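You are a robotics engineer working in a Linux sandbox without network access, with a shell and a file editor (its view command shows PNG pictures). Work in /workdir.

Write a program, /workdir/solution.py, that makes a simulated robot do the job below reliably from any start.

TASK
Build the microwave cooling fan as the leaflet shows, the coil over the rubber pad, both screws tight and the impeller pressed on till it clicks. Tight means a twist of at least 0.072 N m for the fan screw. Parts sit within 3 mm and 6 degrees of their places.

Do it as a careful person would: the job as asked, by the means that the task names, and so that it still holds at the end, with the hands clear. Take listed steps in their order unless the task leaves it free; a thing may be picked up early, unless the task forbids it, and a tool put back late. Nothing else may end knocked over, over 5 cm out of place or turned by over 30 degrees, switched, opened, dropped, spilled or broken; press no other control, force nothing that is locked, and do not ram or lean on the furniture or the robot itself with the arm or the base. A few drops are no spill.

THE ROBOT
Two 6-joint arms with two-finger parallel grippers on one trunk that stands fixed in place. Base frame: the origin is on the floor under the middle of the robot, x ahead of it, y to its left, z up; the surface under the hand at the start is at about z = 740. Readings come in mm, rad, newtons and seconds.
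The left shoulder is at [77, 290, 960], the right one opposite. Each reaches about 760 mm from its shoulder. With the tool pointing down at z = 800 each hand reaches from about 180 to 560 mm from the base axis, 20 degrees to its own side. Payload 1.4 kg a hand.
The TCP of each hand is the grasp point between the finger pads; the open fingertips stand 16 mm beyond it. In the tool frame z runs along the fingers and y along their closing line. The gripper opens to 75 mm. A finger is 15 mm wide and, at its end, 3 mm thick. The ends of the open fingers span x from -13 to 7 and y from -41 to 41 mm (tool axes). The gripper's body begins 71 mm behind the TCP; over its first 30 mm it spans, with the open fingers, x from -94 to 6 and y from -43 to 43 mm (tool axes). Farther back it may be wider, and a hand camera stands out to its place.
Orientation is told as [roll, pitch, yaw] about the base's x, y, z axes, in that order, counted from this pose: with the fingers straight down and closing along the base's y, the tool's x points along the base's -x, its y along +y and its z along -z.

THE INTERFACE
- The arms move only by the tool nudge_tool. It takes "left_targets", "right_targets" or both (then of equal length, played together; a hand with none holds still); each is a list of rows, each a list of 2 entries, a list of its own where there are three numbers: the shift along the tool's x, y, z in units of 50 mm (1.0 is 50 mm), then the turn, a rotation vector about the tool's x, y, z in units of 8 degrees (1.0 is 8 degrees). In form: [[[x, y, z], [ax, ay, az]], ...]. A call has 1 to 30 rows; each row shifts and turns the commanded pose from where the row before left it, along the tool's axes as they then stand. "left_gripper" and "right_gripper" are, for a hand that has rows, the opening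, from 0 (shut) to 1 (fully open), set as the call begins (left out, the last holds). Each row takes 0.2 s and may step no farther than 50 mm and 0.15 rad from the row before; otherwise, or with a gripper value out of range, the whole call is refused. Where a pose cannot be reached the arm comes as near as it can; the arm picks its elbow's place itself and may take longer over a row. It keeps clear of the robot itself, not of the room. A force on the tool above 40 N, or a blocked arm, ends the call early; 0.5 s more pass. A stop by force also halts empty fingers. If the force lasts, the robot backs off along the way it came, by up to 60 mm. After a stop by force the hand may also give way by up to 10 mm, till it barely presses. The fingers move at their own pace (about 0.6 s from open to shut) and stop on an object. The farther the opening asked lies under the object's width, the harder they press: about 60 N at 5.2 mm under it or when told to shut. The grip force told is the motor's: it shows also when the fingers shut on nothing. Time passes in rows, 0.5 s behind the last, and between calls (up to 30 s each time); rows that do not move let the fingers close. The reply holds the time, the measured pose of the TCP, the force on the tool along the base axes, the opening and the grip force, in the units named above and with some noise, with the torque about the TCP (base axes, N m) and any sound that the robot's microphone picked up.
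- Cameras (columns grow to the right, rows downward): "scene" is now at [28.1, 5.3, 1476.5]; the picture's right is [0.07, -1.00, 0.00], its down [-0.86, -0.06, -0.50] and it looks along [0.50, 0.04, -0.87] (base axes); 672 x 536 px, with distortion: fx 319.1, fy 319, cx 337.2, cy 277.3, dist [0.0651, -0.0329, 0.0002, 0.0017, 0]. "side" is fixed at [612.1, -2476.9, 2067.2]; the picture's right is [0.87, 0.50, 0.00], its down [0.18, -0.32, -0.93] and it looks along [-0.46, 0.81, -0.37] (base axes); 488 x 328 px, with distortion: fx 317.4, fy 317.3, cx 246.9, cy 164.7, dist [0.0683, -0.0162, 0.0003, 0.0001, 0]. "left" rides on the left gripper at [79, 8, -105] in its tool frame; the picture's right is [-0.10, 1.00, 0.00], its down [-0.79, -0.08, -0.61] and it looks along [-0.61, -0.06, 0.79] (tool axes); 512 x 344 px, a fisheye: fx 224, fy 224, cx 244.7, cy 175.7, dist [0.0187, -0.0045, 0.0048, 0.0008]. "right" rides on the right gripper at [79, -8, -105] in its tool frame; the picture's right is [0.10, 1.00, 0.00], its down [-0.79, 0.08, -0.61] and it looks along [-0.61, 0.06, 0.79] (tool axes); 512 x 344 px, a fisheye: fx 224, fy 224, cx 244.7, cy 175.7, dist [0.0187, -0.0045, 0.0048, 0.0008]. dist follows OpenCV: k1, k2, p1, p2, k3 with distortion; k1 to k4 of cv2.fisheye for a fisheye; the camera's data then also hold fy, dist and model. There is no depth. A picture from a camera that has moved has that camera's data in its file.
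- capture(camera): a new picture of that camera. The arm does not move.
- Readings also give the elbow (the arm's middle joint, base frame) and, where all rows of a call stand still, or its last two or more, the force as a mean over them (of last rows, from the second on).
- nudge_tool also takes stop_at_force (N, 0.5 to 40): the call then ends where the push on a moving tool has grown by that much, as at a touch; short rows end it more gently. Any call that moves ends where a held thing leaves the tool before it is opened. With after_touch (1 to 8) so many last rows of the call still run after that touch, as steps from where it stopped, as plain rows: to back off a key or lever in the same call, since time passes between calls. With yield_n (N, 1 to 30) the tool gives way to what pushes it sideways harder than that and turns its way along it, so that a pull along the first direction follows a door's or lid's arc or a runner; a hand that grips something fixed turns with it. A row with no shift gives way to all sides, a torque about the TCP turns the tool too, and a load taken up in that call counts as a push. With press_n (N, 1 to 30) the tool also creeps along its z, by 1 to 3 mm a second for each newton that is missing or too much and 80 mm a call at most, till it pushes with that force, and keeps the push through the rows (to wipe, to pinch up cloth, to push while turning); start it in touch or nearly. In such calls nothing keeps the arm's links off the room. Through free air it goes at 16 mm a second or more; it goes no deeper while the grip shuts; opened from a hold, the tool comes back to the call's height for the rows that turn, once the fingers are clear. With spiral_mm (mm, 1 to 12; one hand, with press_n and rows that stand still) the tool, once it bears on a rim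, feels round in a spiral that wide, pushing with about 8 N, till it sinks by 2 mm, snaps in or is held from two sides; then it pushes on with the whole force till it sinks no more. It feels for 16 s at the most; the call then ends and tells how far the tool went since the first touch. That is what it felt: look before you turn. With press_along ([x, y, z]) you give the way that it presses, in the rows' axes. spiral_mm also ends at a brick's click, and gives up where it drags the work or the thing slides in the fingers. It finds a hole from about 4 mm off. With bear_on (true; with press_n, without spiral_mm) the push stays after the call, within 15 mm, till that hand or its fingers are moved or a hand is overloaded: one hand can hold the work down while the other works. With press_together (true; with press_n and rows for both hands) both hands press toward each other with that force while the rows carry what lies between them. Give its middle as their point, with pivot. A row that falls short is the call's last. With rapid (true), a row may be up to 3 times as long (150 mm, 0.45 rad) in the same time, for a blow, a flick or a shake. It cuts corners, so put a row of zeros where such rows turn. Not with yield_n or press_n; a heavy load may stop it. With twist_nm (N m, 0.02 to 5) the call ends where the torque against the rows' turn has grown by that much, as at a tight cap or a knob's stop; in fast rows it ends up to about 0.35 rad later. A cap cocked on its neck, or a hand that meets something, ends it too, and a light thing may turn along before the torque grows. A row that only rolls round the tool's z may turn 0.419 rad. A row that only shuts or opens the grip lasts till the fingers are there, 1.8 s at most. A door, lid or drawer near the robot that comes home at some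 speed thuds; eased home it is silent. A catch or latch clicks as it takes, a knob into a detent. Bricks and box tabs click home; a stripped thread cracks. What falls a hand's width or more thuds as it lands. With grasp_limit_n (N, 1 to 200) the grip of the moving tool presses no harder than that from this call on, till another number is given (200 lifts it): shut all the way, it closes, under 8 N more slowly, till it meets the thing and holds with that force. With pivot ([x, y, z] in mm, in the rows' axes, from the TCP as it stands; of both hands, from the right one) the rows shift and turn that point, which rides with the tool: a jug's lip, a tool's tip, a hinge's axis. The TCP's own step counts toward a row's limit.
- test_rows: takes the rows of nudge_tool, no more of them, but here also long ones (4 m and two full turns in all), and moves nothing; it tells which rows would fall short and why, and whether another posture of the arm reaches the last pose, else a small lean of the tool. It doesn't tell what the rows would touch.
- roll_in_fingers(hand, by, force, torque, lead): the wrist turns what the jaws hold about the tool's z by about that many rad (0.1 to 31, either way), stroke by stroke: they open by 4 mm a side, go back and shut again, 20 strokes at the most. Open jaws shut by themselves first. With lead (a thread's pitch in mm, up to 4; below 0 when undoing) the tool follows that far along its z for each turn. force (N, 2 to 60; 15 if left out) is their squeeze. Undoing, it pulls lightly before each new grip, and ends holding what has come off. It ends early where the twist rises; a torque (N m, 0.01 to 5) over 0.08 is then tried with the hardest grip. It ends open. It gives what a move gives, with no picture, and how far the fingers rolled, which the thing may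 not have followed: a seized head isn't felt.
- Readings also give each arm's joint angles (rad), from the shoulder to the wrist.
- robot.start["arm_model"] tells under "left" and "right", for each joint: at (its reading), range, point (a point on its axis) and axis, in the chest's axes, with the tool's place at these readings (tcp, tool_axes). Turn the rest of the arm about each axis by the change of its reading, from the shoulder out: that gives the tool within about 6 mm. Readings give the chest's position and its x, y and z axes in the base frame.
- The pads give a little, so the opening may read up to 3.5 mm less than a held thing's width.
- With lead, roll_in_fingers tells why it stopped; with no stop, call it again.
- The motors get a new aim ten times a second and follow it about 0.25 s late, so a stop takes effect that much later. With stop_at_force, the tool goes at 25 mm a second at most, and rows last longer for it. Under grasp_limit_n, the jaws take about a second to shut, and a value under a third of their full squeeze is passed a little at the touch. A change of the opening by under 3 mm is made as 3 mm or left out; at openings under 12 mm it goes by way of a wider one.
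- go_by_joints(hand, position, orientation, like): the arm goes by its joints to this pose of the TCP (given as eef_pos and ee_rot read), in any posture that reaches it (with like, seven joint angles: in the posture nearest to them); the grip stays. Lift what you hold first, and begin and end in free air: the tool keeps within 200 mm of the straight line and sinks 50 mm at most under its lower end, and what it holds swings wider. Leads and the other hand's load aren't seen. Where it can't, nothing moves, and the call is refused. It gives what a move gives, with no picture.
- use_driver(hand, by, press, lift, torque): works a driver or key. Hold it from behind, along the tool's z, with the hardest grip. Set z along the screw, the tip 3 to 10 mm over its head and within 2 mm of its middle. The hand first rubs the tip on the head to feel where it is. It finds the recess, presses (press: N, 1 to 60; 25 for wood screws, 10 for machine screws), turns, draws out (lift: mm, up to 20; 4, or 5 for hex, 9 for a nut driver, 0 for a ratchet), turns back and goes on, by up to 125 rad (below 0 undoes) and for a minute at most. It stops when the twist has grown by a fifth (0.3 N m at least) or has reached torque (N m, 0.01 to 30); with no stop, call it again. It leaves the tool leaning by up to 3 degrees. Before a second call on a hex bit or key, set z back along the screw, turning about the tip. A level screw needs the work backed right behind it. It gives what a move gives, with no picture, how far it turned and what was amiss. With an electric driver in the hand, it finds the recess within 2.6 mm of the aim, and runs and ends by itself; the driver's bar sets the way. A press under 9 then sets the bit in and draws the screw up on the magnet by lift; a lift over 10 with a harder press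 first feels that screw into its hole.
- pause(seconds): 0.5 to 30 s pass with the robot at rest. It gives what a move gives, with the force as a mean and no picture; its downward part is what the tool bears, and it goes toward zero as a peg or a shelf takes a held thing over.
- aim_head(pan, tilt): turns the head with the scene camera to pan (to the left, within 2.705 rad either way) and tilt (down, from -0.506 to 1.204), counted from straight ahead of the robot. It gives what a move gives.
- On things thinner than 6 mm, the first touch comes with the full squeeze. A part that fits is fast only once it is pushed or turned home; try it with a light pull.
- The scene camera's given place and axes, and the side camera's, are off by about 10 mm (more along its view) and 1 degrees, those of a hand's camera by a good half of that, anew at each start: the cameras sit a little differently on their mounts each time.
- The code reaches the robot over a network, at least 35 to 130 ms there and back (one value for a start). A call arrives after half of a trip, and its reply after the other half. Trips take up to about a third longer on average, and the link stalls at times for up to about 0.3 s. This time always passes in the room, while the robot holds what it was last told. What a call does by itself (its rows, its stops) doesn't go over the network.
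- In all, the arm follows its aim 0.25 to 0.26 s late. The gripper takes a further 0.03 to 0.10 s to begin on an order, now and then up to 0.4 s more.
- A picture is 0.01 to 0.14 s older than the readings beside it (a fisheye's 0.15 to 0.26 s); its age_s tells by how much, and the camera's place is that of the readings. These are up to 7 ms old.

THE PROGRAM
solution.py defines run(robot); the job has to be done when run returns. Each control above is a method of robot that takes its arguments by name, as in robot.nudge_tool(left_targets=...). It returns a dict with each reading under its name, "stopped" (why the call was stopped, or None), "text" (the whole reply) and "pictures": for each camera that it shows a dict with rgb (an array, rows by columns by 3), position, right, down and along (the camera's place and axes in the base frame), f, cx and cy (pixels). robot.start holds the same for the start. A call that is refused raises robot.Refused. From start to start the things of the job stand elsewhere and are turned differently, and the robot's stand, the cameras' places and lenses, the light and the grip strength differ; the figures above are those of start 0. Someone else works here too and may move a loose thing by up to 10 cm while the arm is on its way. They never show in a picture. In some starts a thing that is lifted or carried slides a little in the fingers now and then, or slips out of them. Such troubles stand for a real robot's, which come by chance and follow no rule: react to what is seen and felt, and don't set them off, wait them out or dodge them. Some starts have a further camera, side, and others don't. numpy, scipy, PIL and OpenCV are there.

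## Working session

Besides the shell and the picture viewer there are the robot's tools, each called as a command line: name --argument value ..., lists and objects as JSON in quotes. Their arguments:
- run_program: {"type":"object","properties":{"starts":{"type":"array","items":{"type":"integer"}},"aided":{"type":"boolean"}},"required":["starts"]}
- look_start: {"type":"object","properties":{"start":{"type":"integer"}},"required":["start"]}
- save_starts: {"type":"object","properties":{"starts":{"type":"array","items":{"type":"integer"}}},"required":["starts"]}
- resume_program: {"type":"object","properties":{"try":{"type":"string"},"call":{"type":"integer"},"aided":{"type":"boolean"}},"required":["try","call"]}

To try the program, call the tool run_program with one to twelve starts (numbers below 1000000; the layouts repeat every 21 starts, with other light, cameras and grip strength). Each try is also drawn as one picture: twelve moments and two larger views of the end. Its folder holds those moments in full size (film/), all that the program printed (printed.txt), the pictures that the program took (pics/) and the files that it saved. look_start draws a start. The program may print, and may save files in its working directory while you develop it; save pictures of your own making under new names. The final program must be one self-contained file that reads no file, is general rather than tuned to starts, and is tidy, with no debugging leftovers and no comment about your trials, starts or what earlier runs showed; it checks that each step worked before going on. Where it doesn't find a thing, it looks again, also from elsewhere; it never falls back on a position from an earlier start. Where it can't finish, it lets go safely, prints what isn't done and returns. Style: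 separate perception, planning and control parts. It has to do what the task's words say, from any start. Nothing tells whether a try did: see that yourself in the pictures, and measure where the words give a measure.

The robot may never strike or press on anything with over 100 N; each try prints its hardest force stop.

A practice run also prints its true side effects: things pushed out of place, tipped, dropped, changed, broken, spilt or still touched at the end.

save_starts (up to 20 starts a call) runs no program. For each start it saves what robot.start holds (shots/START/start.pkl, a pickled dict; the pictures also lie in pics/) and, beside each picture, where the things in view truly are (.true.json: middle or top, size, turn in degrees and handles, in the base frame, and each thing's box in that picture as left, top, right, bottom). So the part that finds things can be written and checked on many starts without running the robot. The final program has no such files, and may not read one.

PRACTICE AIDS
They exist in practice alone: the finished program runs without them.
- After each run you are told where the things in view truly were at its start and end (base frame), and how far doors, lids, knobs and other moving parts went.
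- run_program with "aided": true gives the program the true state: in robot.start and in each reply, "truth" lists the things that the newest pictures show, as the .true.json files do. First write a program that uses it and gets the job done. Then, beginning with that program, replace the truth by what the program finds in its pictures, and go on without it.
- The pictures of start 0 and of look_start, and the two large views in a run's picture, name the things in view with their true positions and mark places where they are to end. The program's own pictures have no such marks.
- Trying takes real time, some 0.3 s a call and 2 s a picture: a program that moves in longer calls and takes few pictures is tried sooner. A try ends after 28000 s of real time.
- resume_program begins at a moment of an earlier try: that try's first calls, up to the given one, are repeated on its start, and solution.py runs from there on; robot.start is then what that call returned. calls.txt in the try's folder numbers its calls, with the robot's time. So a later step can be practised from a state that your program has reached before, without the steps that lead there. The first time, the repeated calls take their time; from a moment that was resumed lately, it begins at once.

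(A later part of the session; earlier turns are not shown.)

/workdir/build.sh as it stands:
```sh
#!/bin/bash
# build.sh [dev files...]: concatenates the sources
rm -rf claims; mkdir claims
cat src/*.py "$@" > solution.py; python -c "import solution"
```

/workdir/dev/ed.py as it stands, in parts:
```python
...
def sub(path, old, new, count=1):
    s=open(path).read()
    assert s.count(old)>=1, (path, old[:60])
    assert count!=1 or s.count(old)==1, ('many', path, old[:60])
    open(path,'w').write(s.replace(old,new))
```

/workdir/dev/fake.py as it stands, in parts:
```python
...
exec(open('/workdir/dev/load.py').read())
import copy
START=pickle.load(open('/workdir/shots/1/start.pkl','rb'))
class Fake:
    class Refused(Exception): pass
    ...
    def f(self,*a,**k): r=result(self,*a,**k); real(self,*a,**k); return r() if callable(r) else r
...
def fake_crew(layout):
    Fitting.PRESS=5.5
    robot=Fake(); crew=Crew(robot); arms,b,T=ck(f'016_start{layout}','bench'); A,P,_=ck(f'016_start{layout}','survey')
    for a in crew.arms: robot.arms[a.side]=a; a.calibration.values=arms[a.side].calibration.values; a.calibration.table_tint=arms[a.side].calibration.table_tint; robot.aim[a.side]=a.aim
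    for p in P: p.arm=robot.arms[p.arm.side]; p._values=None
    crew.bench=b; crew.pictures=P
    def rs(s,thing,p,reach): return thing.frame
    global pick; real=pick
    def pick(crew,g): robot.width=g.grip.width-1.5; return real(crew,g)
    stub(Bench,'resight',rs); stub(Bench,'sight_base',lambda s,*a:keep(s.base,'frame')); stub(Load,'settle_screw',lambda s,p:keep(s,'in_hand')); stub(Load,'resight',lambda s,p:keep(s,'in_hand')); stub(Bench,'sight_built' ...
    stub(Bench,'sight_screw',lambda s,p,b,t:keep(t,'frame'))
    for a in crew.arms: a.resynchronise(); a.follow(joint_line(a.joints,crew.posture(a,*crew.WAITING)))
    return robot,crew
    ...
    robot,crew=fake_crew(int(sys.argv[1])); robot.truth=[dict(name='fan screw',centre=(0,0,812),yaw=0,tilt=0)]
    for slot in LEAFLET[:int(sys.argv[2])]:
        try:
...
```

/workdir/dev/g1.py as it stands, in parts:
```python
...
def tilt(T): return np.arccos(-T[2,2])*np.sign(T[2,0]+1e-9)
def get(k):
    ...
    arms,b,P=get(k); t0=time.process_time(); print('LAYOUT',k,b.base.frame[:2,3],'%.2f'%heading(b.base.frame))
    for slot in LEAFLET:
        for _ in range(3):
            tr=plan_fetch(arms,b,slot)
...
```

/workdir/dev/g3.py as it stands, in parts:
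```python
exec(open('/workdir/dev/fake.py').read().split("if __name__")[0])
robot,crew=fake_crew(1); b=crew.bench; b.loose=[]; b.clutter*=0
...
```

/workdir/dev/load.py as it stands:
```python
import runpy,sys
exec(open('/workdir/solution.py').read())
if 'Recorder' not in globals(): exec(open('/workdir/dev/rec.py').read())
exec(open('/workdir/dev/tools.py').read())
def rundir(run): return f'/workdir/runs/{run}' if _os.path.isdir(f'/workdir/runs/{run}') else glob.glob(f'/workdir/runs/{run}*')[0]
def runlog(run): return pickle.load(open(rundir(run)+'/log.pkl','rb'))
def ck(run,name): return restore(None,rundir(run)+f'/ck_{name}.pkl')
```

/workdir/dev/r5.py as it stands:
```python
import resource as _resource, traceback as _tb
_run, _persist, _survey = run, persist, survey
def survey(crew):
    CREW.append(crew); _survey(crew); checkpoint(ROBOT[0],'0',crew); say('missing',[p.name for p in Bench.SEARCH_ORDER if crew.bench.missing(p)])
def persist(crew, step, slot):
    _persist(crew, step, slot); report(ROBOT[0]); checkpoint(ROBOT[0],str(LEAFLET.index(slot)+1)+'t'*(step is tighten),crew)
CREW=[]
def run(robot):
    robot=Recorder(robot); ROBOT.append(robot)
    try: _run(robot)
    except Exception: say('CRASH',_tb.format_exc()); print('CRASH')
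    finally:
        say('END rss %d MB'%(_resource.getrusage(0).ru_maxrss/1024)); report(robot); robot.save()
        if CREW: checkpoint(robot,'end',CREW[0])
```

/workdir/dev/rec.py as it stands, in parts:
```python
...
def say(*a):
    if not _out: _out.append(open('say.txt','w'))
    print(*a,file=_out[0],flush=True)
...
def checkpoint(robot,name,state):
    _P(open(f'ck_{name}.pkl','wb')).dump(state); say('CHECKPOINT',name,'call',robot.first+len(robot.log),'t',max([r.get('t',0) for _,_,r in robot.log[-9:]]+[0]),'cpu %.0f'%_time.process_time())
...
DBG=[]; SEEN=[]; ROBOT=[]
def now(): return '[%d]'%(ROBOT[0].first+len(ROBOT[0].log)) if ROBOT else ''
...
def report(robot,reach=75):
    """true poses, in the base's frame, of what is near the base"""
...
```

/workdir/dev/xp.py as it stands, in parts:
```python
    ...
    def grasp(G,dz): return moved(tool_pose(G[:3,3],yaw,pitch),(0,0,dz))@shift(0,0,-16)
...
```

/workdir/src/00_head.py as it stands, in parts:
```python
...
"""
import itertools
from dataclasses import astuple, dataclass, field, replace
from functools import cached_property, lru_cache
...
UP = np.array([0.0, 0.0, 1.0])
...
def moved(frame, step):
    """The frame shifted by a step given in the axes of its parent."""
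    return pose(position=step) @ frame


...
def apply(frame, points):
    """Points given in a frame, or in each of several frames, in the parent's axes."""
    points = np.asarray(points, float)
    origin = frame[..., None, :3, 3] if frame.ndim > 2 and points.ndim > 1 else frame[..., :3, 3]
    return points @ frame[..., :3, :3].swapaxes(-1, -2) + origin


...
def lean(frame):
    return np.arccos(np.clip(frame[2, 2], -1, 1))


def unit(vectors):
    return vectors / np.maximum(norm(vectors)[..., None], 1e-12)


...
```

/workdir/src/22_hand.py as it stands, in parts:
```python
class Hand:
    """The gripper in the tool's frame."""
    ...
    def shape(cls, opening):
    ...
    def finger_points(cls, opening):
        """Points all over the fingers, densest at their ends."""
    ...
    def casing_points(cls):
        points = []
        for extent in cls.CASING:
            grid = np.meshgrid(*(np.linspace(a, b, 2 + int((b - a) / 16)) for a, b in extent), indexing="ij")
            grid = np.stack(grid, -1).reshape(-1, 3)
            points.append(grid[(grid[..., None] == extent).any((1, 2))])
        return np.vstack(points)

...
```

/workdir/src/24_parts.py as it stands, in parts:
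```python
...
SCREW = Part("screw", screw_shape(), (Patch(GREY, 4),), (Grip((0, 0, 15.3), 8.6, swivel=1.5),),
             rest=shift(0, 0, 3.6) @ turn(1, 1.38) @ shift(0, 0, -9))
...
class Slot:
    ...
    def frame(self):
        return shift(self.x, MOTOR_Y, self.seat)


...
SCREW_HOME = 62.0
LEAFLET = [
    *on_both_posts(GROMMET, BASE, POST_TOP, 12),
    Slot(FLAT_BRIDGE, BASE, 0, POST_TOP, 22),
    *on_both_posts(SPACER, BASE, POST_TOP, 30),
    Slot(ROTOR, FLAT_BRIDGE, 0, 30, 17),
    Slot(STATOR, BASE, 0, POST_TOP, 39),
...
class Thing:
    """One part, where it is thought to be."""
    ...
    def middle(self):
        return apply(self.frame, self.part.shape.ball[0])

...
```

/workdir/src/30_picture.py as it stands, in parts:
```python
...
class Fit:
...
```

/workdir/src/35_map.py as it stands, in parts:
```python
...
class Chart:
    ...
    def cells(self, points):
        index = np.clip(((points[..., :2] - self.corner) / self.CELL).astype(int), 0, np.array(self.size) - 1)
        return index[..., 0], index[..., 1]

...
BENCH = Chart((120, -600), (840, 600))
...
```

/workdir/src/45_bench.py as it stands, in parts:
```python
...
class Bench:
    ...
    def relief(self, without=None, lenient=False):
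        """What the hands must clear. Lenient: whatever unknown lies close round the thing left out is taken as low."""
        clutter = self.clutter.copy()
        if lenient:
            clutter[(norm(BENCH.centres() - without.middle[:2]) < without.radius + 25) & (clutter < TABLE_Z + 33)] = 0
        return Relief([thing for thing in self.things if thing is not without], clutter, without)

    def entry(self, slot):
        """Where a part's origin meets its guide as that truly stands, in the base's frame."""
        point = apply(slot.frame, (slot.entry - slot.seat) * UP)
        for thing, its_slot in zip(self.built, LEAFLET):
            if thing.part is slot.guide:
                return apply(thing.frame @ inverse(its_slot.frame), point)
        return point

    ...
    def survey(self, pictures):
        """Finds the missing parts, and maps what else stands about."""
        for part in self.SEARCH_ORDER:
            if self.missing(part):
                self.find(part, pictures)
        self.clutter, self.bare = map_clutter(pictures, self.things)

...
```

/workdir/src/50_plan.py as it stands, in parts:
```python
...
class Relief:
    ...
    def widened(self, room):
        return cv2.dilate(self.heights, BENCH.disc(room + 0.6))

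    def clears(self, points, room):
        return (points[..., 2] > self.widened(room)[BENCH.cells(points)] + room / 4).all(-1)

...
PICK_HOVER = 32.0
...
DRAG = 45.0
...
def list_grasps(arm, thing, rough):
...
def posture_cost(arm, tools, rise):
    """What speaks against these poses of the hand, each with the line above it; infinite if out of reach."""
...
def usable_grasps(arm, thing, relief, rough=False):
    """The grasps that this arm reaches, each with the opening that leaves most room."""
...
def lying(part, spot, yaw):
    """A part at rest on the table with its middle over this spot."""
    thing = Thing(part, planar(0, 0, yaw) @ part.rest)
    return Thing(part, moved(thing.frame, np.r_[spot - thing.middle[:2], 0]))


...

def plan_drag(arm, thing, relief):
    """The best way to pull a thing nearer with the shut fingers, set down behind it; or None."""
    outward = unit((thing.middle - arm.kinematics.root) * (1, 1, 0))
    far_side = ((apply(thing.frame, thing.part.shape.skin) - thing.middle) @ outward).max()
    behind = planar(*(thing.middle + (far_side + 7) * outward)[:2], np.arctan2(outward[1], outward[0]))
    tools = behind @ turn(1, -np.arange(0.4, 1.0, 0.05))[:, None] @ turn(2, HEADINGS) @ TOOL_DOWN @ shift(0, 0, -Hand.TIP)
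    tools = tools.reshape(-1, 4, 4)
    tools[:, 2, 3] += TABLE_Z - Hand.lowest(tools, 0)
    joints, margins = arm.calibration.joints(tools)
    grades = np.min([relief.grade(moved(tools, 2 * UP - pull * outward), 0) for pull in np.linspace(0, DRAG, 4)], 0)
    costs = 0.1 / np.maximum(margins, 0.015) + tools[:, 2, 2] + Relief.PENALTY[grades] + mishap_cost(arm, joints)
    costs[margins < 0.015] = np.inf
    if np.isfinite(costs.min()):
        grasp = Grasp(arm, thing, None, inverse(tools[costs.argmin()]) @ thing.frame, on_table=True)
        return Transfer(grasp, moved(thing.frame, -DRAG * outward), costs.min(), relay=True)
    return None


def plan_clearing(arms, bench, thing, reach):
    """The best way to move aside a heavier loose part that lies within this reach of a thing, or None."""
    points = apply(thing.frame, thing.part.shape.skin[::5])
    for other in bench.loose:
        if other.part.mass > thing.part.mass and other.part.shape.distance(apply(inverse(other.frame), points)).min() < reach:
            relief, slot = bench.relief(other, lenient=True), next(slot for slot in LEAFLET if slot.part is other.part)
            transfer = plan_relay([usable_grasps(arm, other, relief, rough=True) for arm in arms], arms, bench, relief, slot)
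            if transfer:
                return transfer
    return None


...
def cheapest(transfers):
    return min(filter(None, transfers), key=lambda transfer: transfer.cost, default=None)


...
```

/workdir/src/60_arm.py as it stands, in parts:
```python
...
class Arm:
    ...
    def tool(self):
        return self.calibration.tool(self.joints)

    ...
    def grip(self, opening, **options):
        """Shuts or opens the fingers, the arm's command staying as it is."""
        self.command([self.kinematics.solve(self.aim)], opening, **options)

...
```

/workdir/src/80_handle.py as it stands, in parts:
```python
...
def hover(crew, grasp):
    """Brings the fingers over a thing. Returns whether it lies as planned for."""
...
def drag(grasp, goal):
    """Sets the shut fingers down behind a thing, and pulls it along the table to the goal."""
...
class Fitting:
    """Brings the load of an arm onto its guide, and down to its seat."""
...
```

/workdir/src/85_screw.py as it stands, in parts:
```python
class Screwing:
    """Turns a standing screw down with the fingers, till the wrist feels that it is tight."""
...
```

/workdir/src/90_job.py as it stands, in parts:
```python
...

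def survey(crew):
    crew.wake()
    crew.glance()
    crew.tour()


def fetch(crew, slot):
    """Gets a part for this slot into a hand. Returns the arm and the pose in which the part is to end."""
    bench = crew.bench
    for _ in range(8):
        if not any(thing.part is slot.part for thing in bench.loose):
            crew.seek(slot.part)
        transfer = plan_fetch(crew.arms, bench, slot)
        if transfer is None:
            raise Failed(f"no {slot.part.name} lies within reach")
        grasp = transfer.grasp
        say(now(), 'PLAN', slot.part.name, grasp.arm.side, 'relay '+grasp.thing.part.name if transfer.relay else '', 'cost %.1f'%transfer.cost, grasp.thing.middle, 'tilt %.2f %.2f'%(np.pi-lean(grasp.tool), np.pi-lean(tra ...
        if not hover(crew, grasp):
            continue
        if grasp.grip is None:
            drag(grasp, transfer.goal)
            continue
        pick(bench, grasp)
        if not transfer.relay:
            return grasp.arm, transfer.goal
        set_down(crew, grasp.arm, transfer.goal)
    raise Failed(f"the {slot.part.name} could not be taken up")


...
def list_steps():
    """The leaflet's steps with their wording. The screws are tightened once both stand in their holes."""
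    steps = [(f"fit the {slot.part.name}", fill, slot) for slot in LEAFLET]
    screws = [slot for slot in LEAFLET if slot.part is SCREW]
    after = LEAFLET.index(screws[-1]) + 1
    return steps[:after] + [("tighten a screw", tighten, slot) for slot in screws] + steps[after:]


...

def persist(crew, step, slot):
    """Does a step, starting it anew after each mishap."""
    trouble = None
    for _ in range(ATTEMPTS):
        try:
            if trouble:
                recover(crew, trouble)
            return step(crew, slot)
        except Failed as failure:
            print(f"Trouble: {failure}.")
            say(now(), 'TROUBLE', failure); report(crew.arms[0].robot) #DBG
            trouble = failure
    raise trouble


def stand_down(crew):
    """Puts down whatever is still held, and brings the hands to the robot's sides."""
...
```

View /workdir/v/a.png

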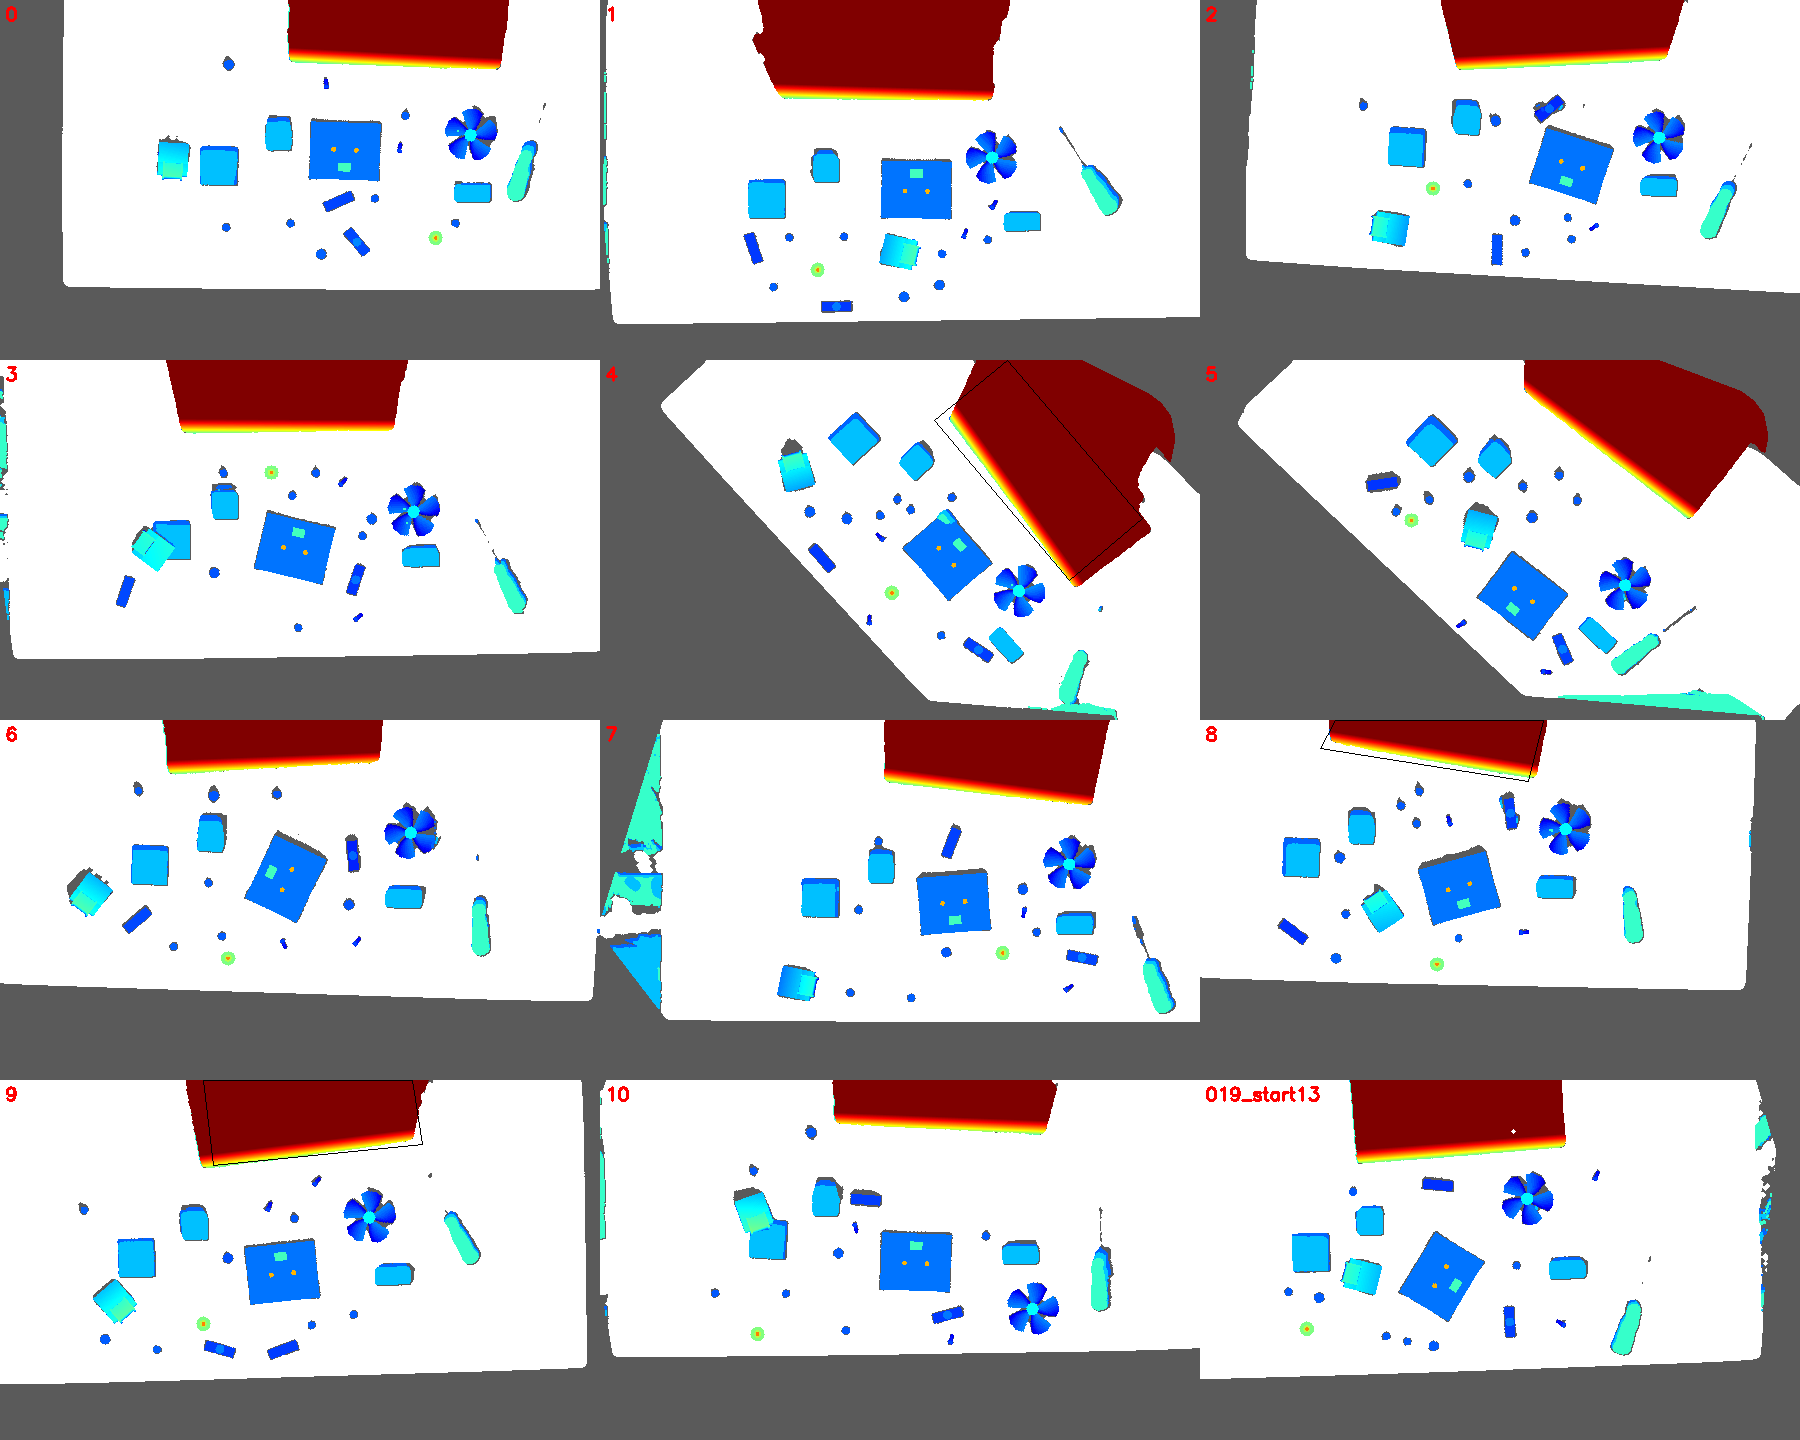

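```bash
cd /workdir && cat > dev/g6.py <<'EOF'
exec(open('/workdir/dev/g1.py').read().split("if __name__")[0])
arms,b,P=get('0')
s=max([t for t in b.loose if t.part is SCREW],key=lambda t:t.middle[0]); print(s.middle,s.frame[:3,2])
for n in (0,5,6,7,10):
    b.built=[Thing(x.part,x.frame) for x in LEAFLET[:n]]
    for len_ in (0,1):
        R=b.relief(s,len_)
        print(n,len_,[[(round(g.cost,1),round(tilt(g.tool),2),g.askew,g.opening) for g in sorted(usable_grasps(a,s,R,True),key=lambda g:g.cost)[:3]] for a in arms],[(lambda t:t and (round(t.cost,1),tilt(t.grasp.tool)))(plan_drag(a,s,R)) for a in arms])
a=arms[1]; R=b.relief(s,1)
for g in list_grasps(a,s,True):
    c=posture_cost(a,g.tool[None],PICK_HOVER)[0][0]
    if np.isfinite(c):
        T=moved(g.tool,2*UP); pts=apply(T,Hand.casing_points()); hit=pts[pts[:,2]<R.widened(5.0)[BENCH.cells(pts)]+1.2]
        print('%.2f tilt %.2f cost %.1f'%(g.askew,tilt(g.tool),c),len(hit),hit.mean(0) if len(hit) else '',R.clears(apply(T,Hand.finger_points(19)),1.5), pts[:,2].min())
EOF
python dev/g6.py 2>&1 | cut -c1-260 | head -50
```

```text
[672.86 -52.39 743.58] [-0.98 -0.1   0.19]
0 0 [[], []] [None, (np.float64(1.5), np.float64(0.55))]
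0 1 [[], []] [None, (np.float64(1.5), np.float64(0.55))]
5 0 [[], []] [None, (np.float64(1.5), np.float64(0.55))]
5 1 [[], []] [None, (np.float64(1.5), np.float64(0.55))]
6 0 [[], []] [None, (np.float64(2.9), np.float64(0.5999999999999995))]
6 1 [[], []] [None, (np.float64(2.9), np.float64(0.5999999999999995))]
7 0 [[], []] [None, None]
7 1 [[], []] [None, None]
10 0 [[], []] [None, None]
10 1 [[], []] [None, None]
-0.25 tilt -0.80 cost 1.8 20 [526.91 -57.65 774.77] True 748.0401112192422
0.00 tilt -0.80 cost 0.8 55 [526.29 -83.2  783.58] True 748.0401112192424
0.00 tilt -0.76 cost 0.9 51 [527.28 -84.08 789.08] True 753.7654551412191
0.00 tilt -0.70 cost 1.7 42 [528.53 -83.77 792.95] True 762.315324908241
0.25 tilt -0.80 cost 0.8 64 [533.3  -92.92 782.67] True 748.0401112192424
0.25 tilt -0.76 cost 0.9 61 [534.06 -92.29 788.41] True 753.7654551412191
0.25 tilt -0.70 cost 1.9 45 [534.54 -90.23 791.12] True 762.315324908241
0.50 tilt -0.80 cost 0.9 28 [ 545.13 -114.23  778.46] True 748.0401112192424
0.50 tilt -0.76 cost 1.0 23 [ 543.21 -109.47  786.68] True 753.7654551412191
0.75 tilt -0.80 cost 1.3 3 [ 566.48 -151.01  748.04] True 748.0401112192424
```

```bash
cd /workdir && cat > dev/g6.py <<'EOF'
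exec(open('/workdir/dev/g1.py').read().split("if __name__")[0])
arms,b,P=get('0')
s=max([t for t in b.loose if t.part is SCREW],key=lambda t:t.middle[0]); m=s.middle[:2]; out=unit(m-arms[1].kinematics.root[:2])
for n in (0,10):
  b.built=[Thing(x.part,x.frame) for x in LEAFLET[:n]]
  for d in (0,12,25,45):
    row=[]
    for yaw in np.arange(6)*np.pi/6:
        s.frame=lying(SCREW,m-d*out,yaw).frame; R=b.relief(s,0)
        G=sorted([g for a in arms for g in usable_grasps(a,s,R,True)],key=lambda g:g.cost)
        row.append('%s%.1f t%.1f a%.2f'%(G[0].arm.side[0],G[0].cost,tilt(G[0].tool),G[0].askew) if G else '-')
    print(n,d,' | '.join(row))
EOF
python dev/g6.py 2>&1 | cut -c1-260 | head -50
```

```text
0 0 r5.1 t-0.8 a0.75 | r4.8 t-0.8 a0.25 | r4.9 t-0.8 a-0.25 | r5.7 t-0.8 a-0.75 | r6.9 t-0.8 a-1.25 | r5.6 t-0.8 a1.25
0 12 r4.6 t-0.8 a0.75 | r3.0 t-0.7 a0.25 | r2.3 t-0.7 a-0.25 | r3.1 t-0.7 a-0.75 | r4.1 t-0.7 a-1.25 | r6.4 t-0.8 a1.50
0 25 r2.9 t-0.7 a1.00 | r2.8 t-0.8 a0.50 | r4.0 t-0.8 a-0.25 | r2.1 t-0.8 a-0.50 | r2.5 t-0.7 a-1.25 | r3.0 t-0.7 a1.50
0 45 r1.7 t-0.7 a1.00 | r1.3 t-0.7 a0.50 | r0.9 t-0.7 a0.00 | r1.3 t-0.7 a-0.50 | r1.9 t-0.7 a0.75 | r1.3 t-0.7 a0.25
10 0 - | - | - | r5.7 t-0.8 a-0.75 | r6.9 t-0.8 a-1.25 | -
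10 12 r6.7 t-0.8 a1.00 | - | - | r6.1 t-0.8 a-0.50 | r7.1 t-0.7 a-1.25 | r6.4 t-0.8 a1.50
10 25 r3.2 t-0.7 a1.00 | r2.8 t-0.8 a0.50 | r4.1 t-0.8 a0.00 | r2.1 t-0.8 a-0.50 | r2.9 t-0.8 a-1.00 | r3.3 t-0.7 a1.50
10 45 r2.9 t-0.6 a1.00 | r2.8 t-0.6 a0.50 | r2.1 t-0.7 a0.00 | r3.1 t0.6 a-0.25 | r2.4 t0.6 a-0.75 | r3.2 t-0.6 a1.50
```

```bash
cd /workdir && cat > /tmp/e3.py <<'EOF'
exec(open('/workdir/dev/ed.py').read())
sub('src/00_head.py','import itertools\n','import copy\nimport itertools\n')
sub('src/45_bench.py','''    def entry(self, slot):''','''    def foreseen(self, part):
        """The bench as it will be when the last part of this kind is due."""
        due = max(index for index, slot in enumerate(LEAFLET) if slot.part is part)
        later = copy.copy(self)
        later.built = [Thing(slot.part, slot.frame) for slot in LEAFLET[:due]]
        later.loose = [thing for thing in self.loose if any(slot.part is thing.part for slot in LEAFLET[due:])]
        return later

    def entry(self, slot):''')
P='src/50_plan.py'
sub(P,'''def plan_drag(arm, thing, relief):
    """The best way to pull a thing nearer with the shut fingers, set down behind it; or None."""
    outward = unit((thing.middle - arm.kinematics.root) * (1, 1, 0))
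    far_side = ((apply(thing.frame, thing.part.shape.skin) - thing.middle) @ outward).max()
''','''def plan_drag(arm, thing, relief):
    """The best way to pull a small thing nearer with the shut fingers, set down behind it; or None."""
    outward, skin = unit((thing.middle - arm.kinematics.root) * (1, 1, 0)), apply(thing.frame, thing.part.shape.skin)
    pulls = np.linspace(0, DRAG, 4)[:, None] * outward
    if thing.radius > 35 or not relief.clears(skin + UP - pulls[1:, None], 3.0).all():
        return None
    far_side = ((skin - thing.middle) @ outward).max()
''')
sub(P,'''2 * UP - pull * outward), 0) for pull in np.linspace(0, DRAG, 4)], 0)''','''2 * UP - pull), 0) for pull in pulls], 0)''')
sub(P,'''moved(thing.frame, -DRAG * outward)''','''moved(thing.frame, -pulls[-1])''')
sub(P,'''def plan_clearing(''','''def plan_gathering(arms, bench):
    """A drag for a part that is out of easy reach, or will be once the assembly has grown; or None."""
    for thing in bench.loose:
        relief = bench.foreseen(thing.part).relief(thing, lenient=True)
        if not any(grasp.cost < 4.5 for arm in arms for grasp in usable_grasps(arm, thing, relief, rough=True)):
            transfer = cheapest(plan_drag(arm, thing, bench.relief(thing, lenient=True)) for arm in arms)
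            if transfer:
                return transfer
    return None


def plan_clearing(''')
J='src/90_job.py'
sub(J,'''def fetch(crew, slot):''','''def gather(crew):
    for _ in range(6):
        transfer = plan_gathering(crew.arms, crew.bench)
        if transfer is None:
            return
        say(now(), 'PLAN drag', transfer.grasp.thing.part.name, transfer.grasp.arm.side, 'cost %.1f'%transfer.cost, transfer.grasp.thing.middle, 'tilt %.2f'%(np.pi-lean(transfer.grasp.tool))) #DBG
        if hover(crew, transfer.grasp):
            drag(transfer.grasp, transfer.goal)


def fetch(crew, slot):''')
sub(J,'''def persist(crew, step, slot):''','''def persist(crew, step, *arguments):''')
sub(J,'''return step(crew, slot)''','''return step(crew, *arguments)''')
sub(J,'''        survey(crew)
''','''        survey(crew)
        persist(crew, gather)
''')
sub('dev/r5.py','''def persist(crew, step, slot):
    _persist(crew, step, slot); report(ROBOT[0]); checkpoint(ROBOT[0],str(LEAFLET.index(slot)+1)+'t'*(step is tighten),crew)''','''def persist(crew, step, *a):
    _persist(crew, step, *a); report(ROBOT[0]); checkpoint(ROBOT[0],str(LEAFLET.index(a[0])+1)+'t'*(step is tighten) if a else 'g',crew)''')
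sub('dev/g1.py','''    for slot in LEAFLET:
''','''    for _ in range(4):
        tr=plan_gathering(arms,b)
        if not tr: break
        print('  DRAG',tr.grasp.thing.part.name,tr.grasp.arm.side,tr.grasp.thing.middle,tr.cost); tr.grasp.thing.frame=tr.goal
    for slot in LEAFLET:
''')
sub('dev/fake.py','''    global pick; real=pick
    def pick(crew,g): robot.width=g.grip.width-1.5; return real(crew,g)
''','''    global pick; real=pick
    def pick(bench,g): robot.width=g.grip.width-1.5; return real(bench,g)
''')
sub('dev/fake.py','(k(),(Fit(t.frame,0,1,99),1))[1]','(k(),1)[1]')
s=open('dev/fake.py').read()
s=s[:s.index('    for slot in LEAFLET[:int')]+'''    Screwing.MOST_TURN=12; Screwing.TIGHT=-1; SCREW_HOME=66; Fitting.press_home=(lambda f:lambda s:f(s) or s.depth>2)(Fitting.press_home)
    persist(crew,gather)
    for w,step,slot in list_steps()[:int(sys.argv[2])]:
        try: persist(crew,step,slot)
        except Failed as e: print('FAILED',e); break
        print(w,'t %.0f calls %d cpu %.0f'%(robot.t,robot.n,time.process_time()))
    stand_down(crew)
'''
open('dev/fake.py','w').write(s)
EOF
python /tmp/e3.py; ./build.sh dev/rec.py && (python dev/g1.py 0 1 2 3 4 5 2>&1 | grep "LAYOUT\|DRAG\|NONE\|cpu\|Err" > /tmp/o1 & python dev/g1.py 6 7 8 9 10 019_start13 2>&1 | grep "LAYOUT\|DRAG\|NONE\|cpu\|Err" > /tmp/o2; wait; cat /tmp/o1 /tmp/o2); timeout 400 python dev/fake.py 0 16 2>&1 | tail -30 | cut -c1-200
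```

```text
LAYOUT 0 [537.87 -89.96] 1.54
  DRAG screw right [672.86 -52.39 743.58] 1.5164361889592437
  cpu 11.4
LAYOUT 1 [460.4  -32.69] -1.58
  cpu 8.3
LAYOUT 2 [ 507.9 -142.7] 1.26
  cpu 7.5
LAYOUT 3 [462.87  10.46] -1.81
  cpu 6.3
LAYOUT 4 [448.61 -94.7 ] -2.43
  cpu 7.0
LAYOUT 5 [367.87 -45.46] 0.92
  cpu 3.9
LAYOUT 6 [522.02  28.56] -0.45
  DRAG collar left [691.37  45.81 744.71] 0.4798915079160952
  cpu 10.6
LAYOUT 7 [ 472.25 -107.94] 1.65
  cpu 10.0
LAYOUT 8 [503.59  81.34] 1.84
  cpu 10.0
LAYOUT 9 [454.66  35.4 ] -1.47
  cpu 8.5
LAYOUT 10 [475.83 -31.57] -1.61
  DRAG grommet left [734.85 177.26 744.81] -0.15307876928695474
  cpu 9.6
LAYOUT 019_start13 [446.16 116.43] 2.60
  cpu 9.1
fit the grommet t 60 calls 35 cpu 5
fit the grommet t 93 calls 57 cpu 6
fit the flat bridge t 126 calls 79 cpu 7
fit the spacer t 151 calls 100 cpu 9
fit the spacer t 178 calls 121 cpu 10
fit the rotor t 211 calls 141 cpu 11
fit the stator t 244 calls 162 cpu 12
fit the spacer t 277 calls 184 cpu 13
fit the spacer t 304 calls 205 cpu 14
fit the blue bridge t 335 calls 226 cpu 15
fit the screw t 391 calls 263 cpu 19
fit the screw t 446 calls 300 cpu 22
tighten a screw t 512 calls 334 cpu 24
tighten a screw t 572 calls 366 cpu 25
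fit the collar t 599 calls 387 cpu 26
fit the impeller t 638 calls 413 cpu 28
```

```bash
cd /workdir && ./build.sh dev/rec.py dev/r5.py && df -h . | tail -1 && du -sh runs store
```

```text
/dev/vda        252G  3.9G   78G   5% /
1.7G	runs
632M	store
```

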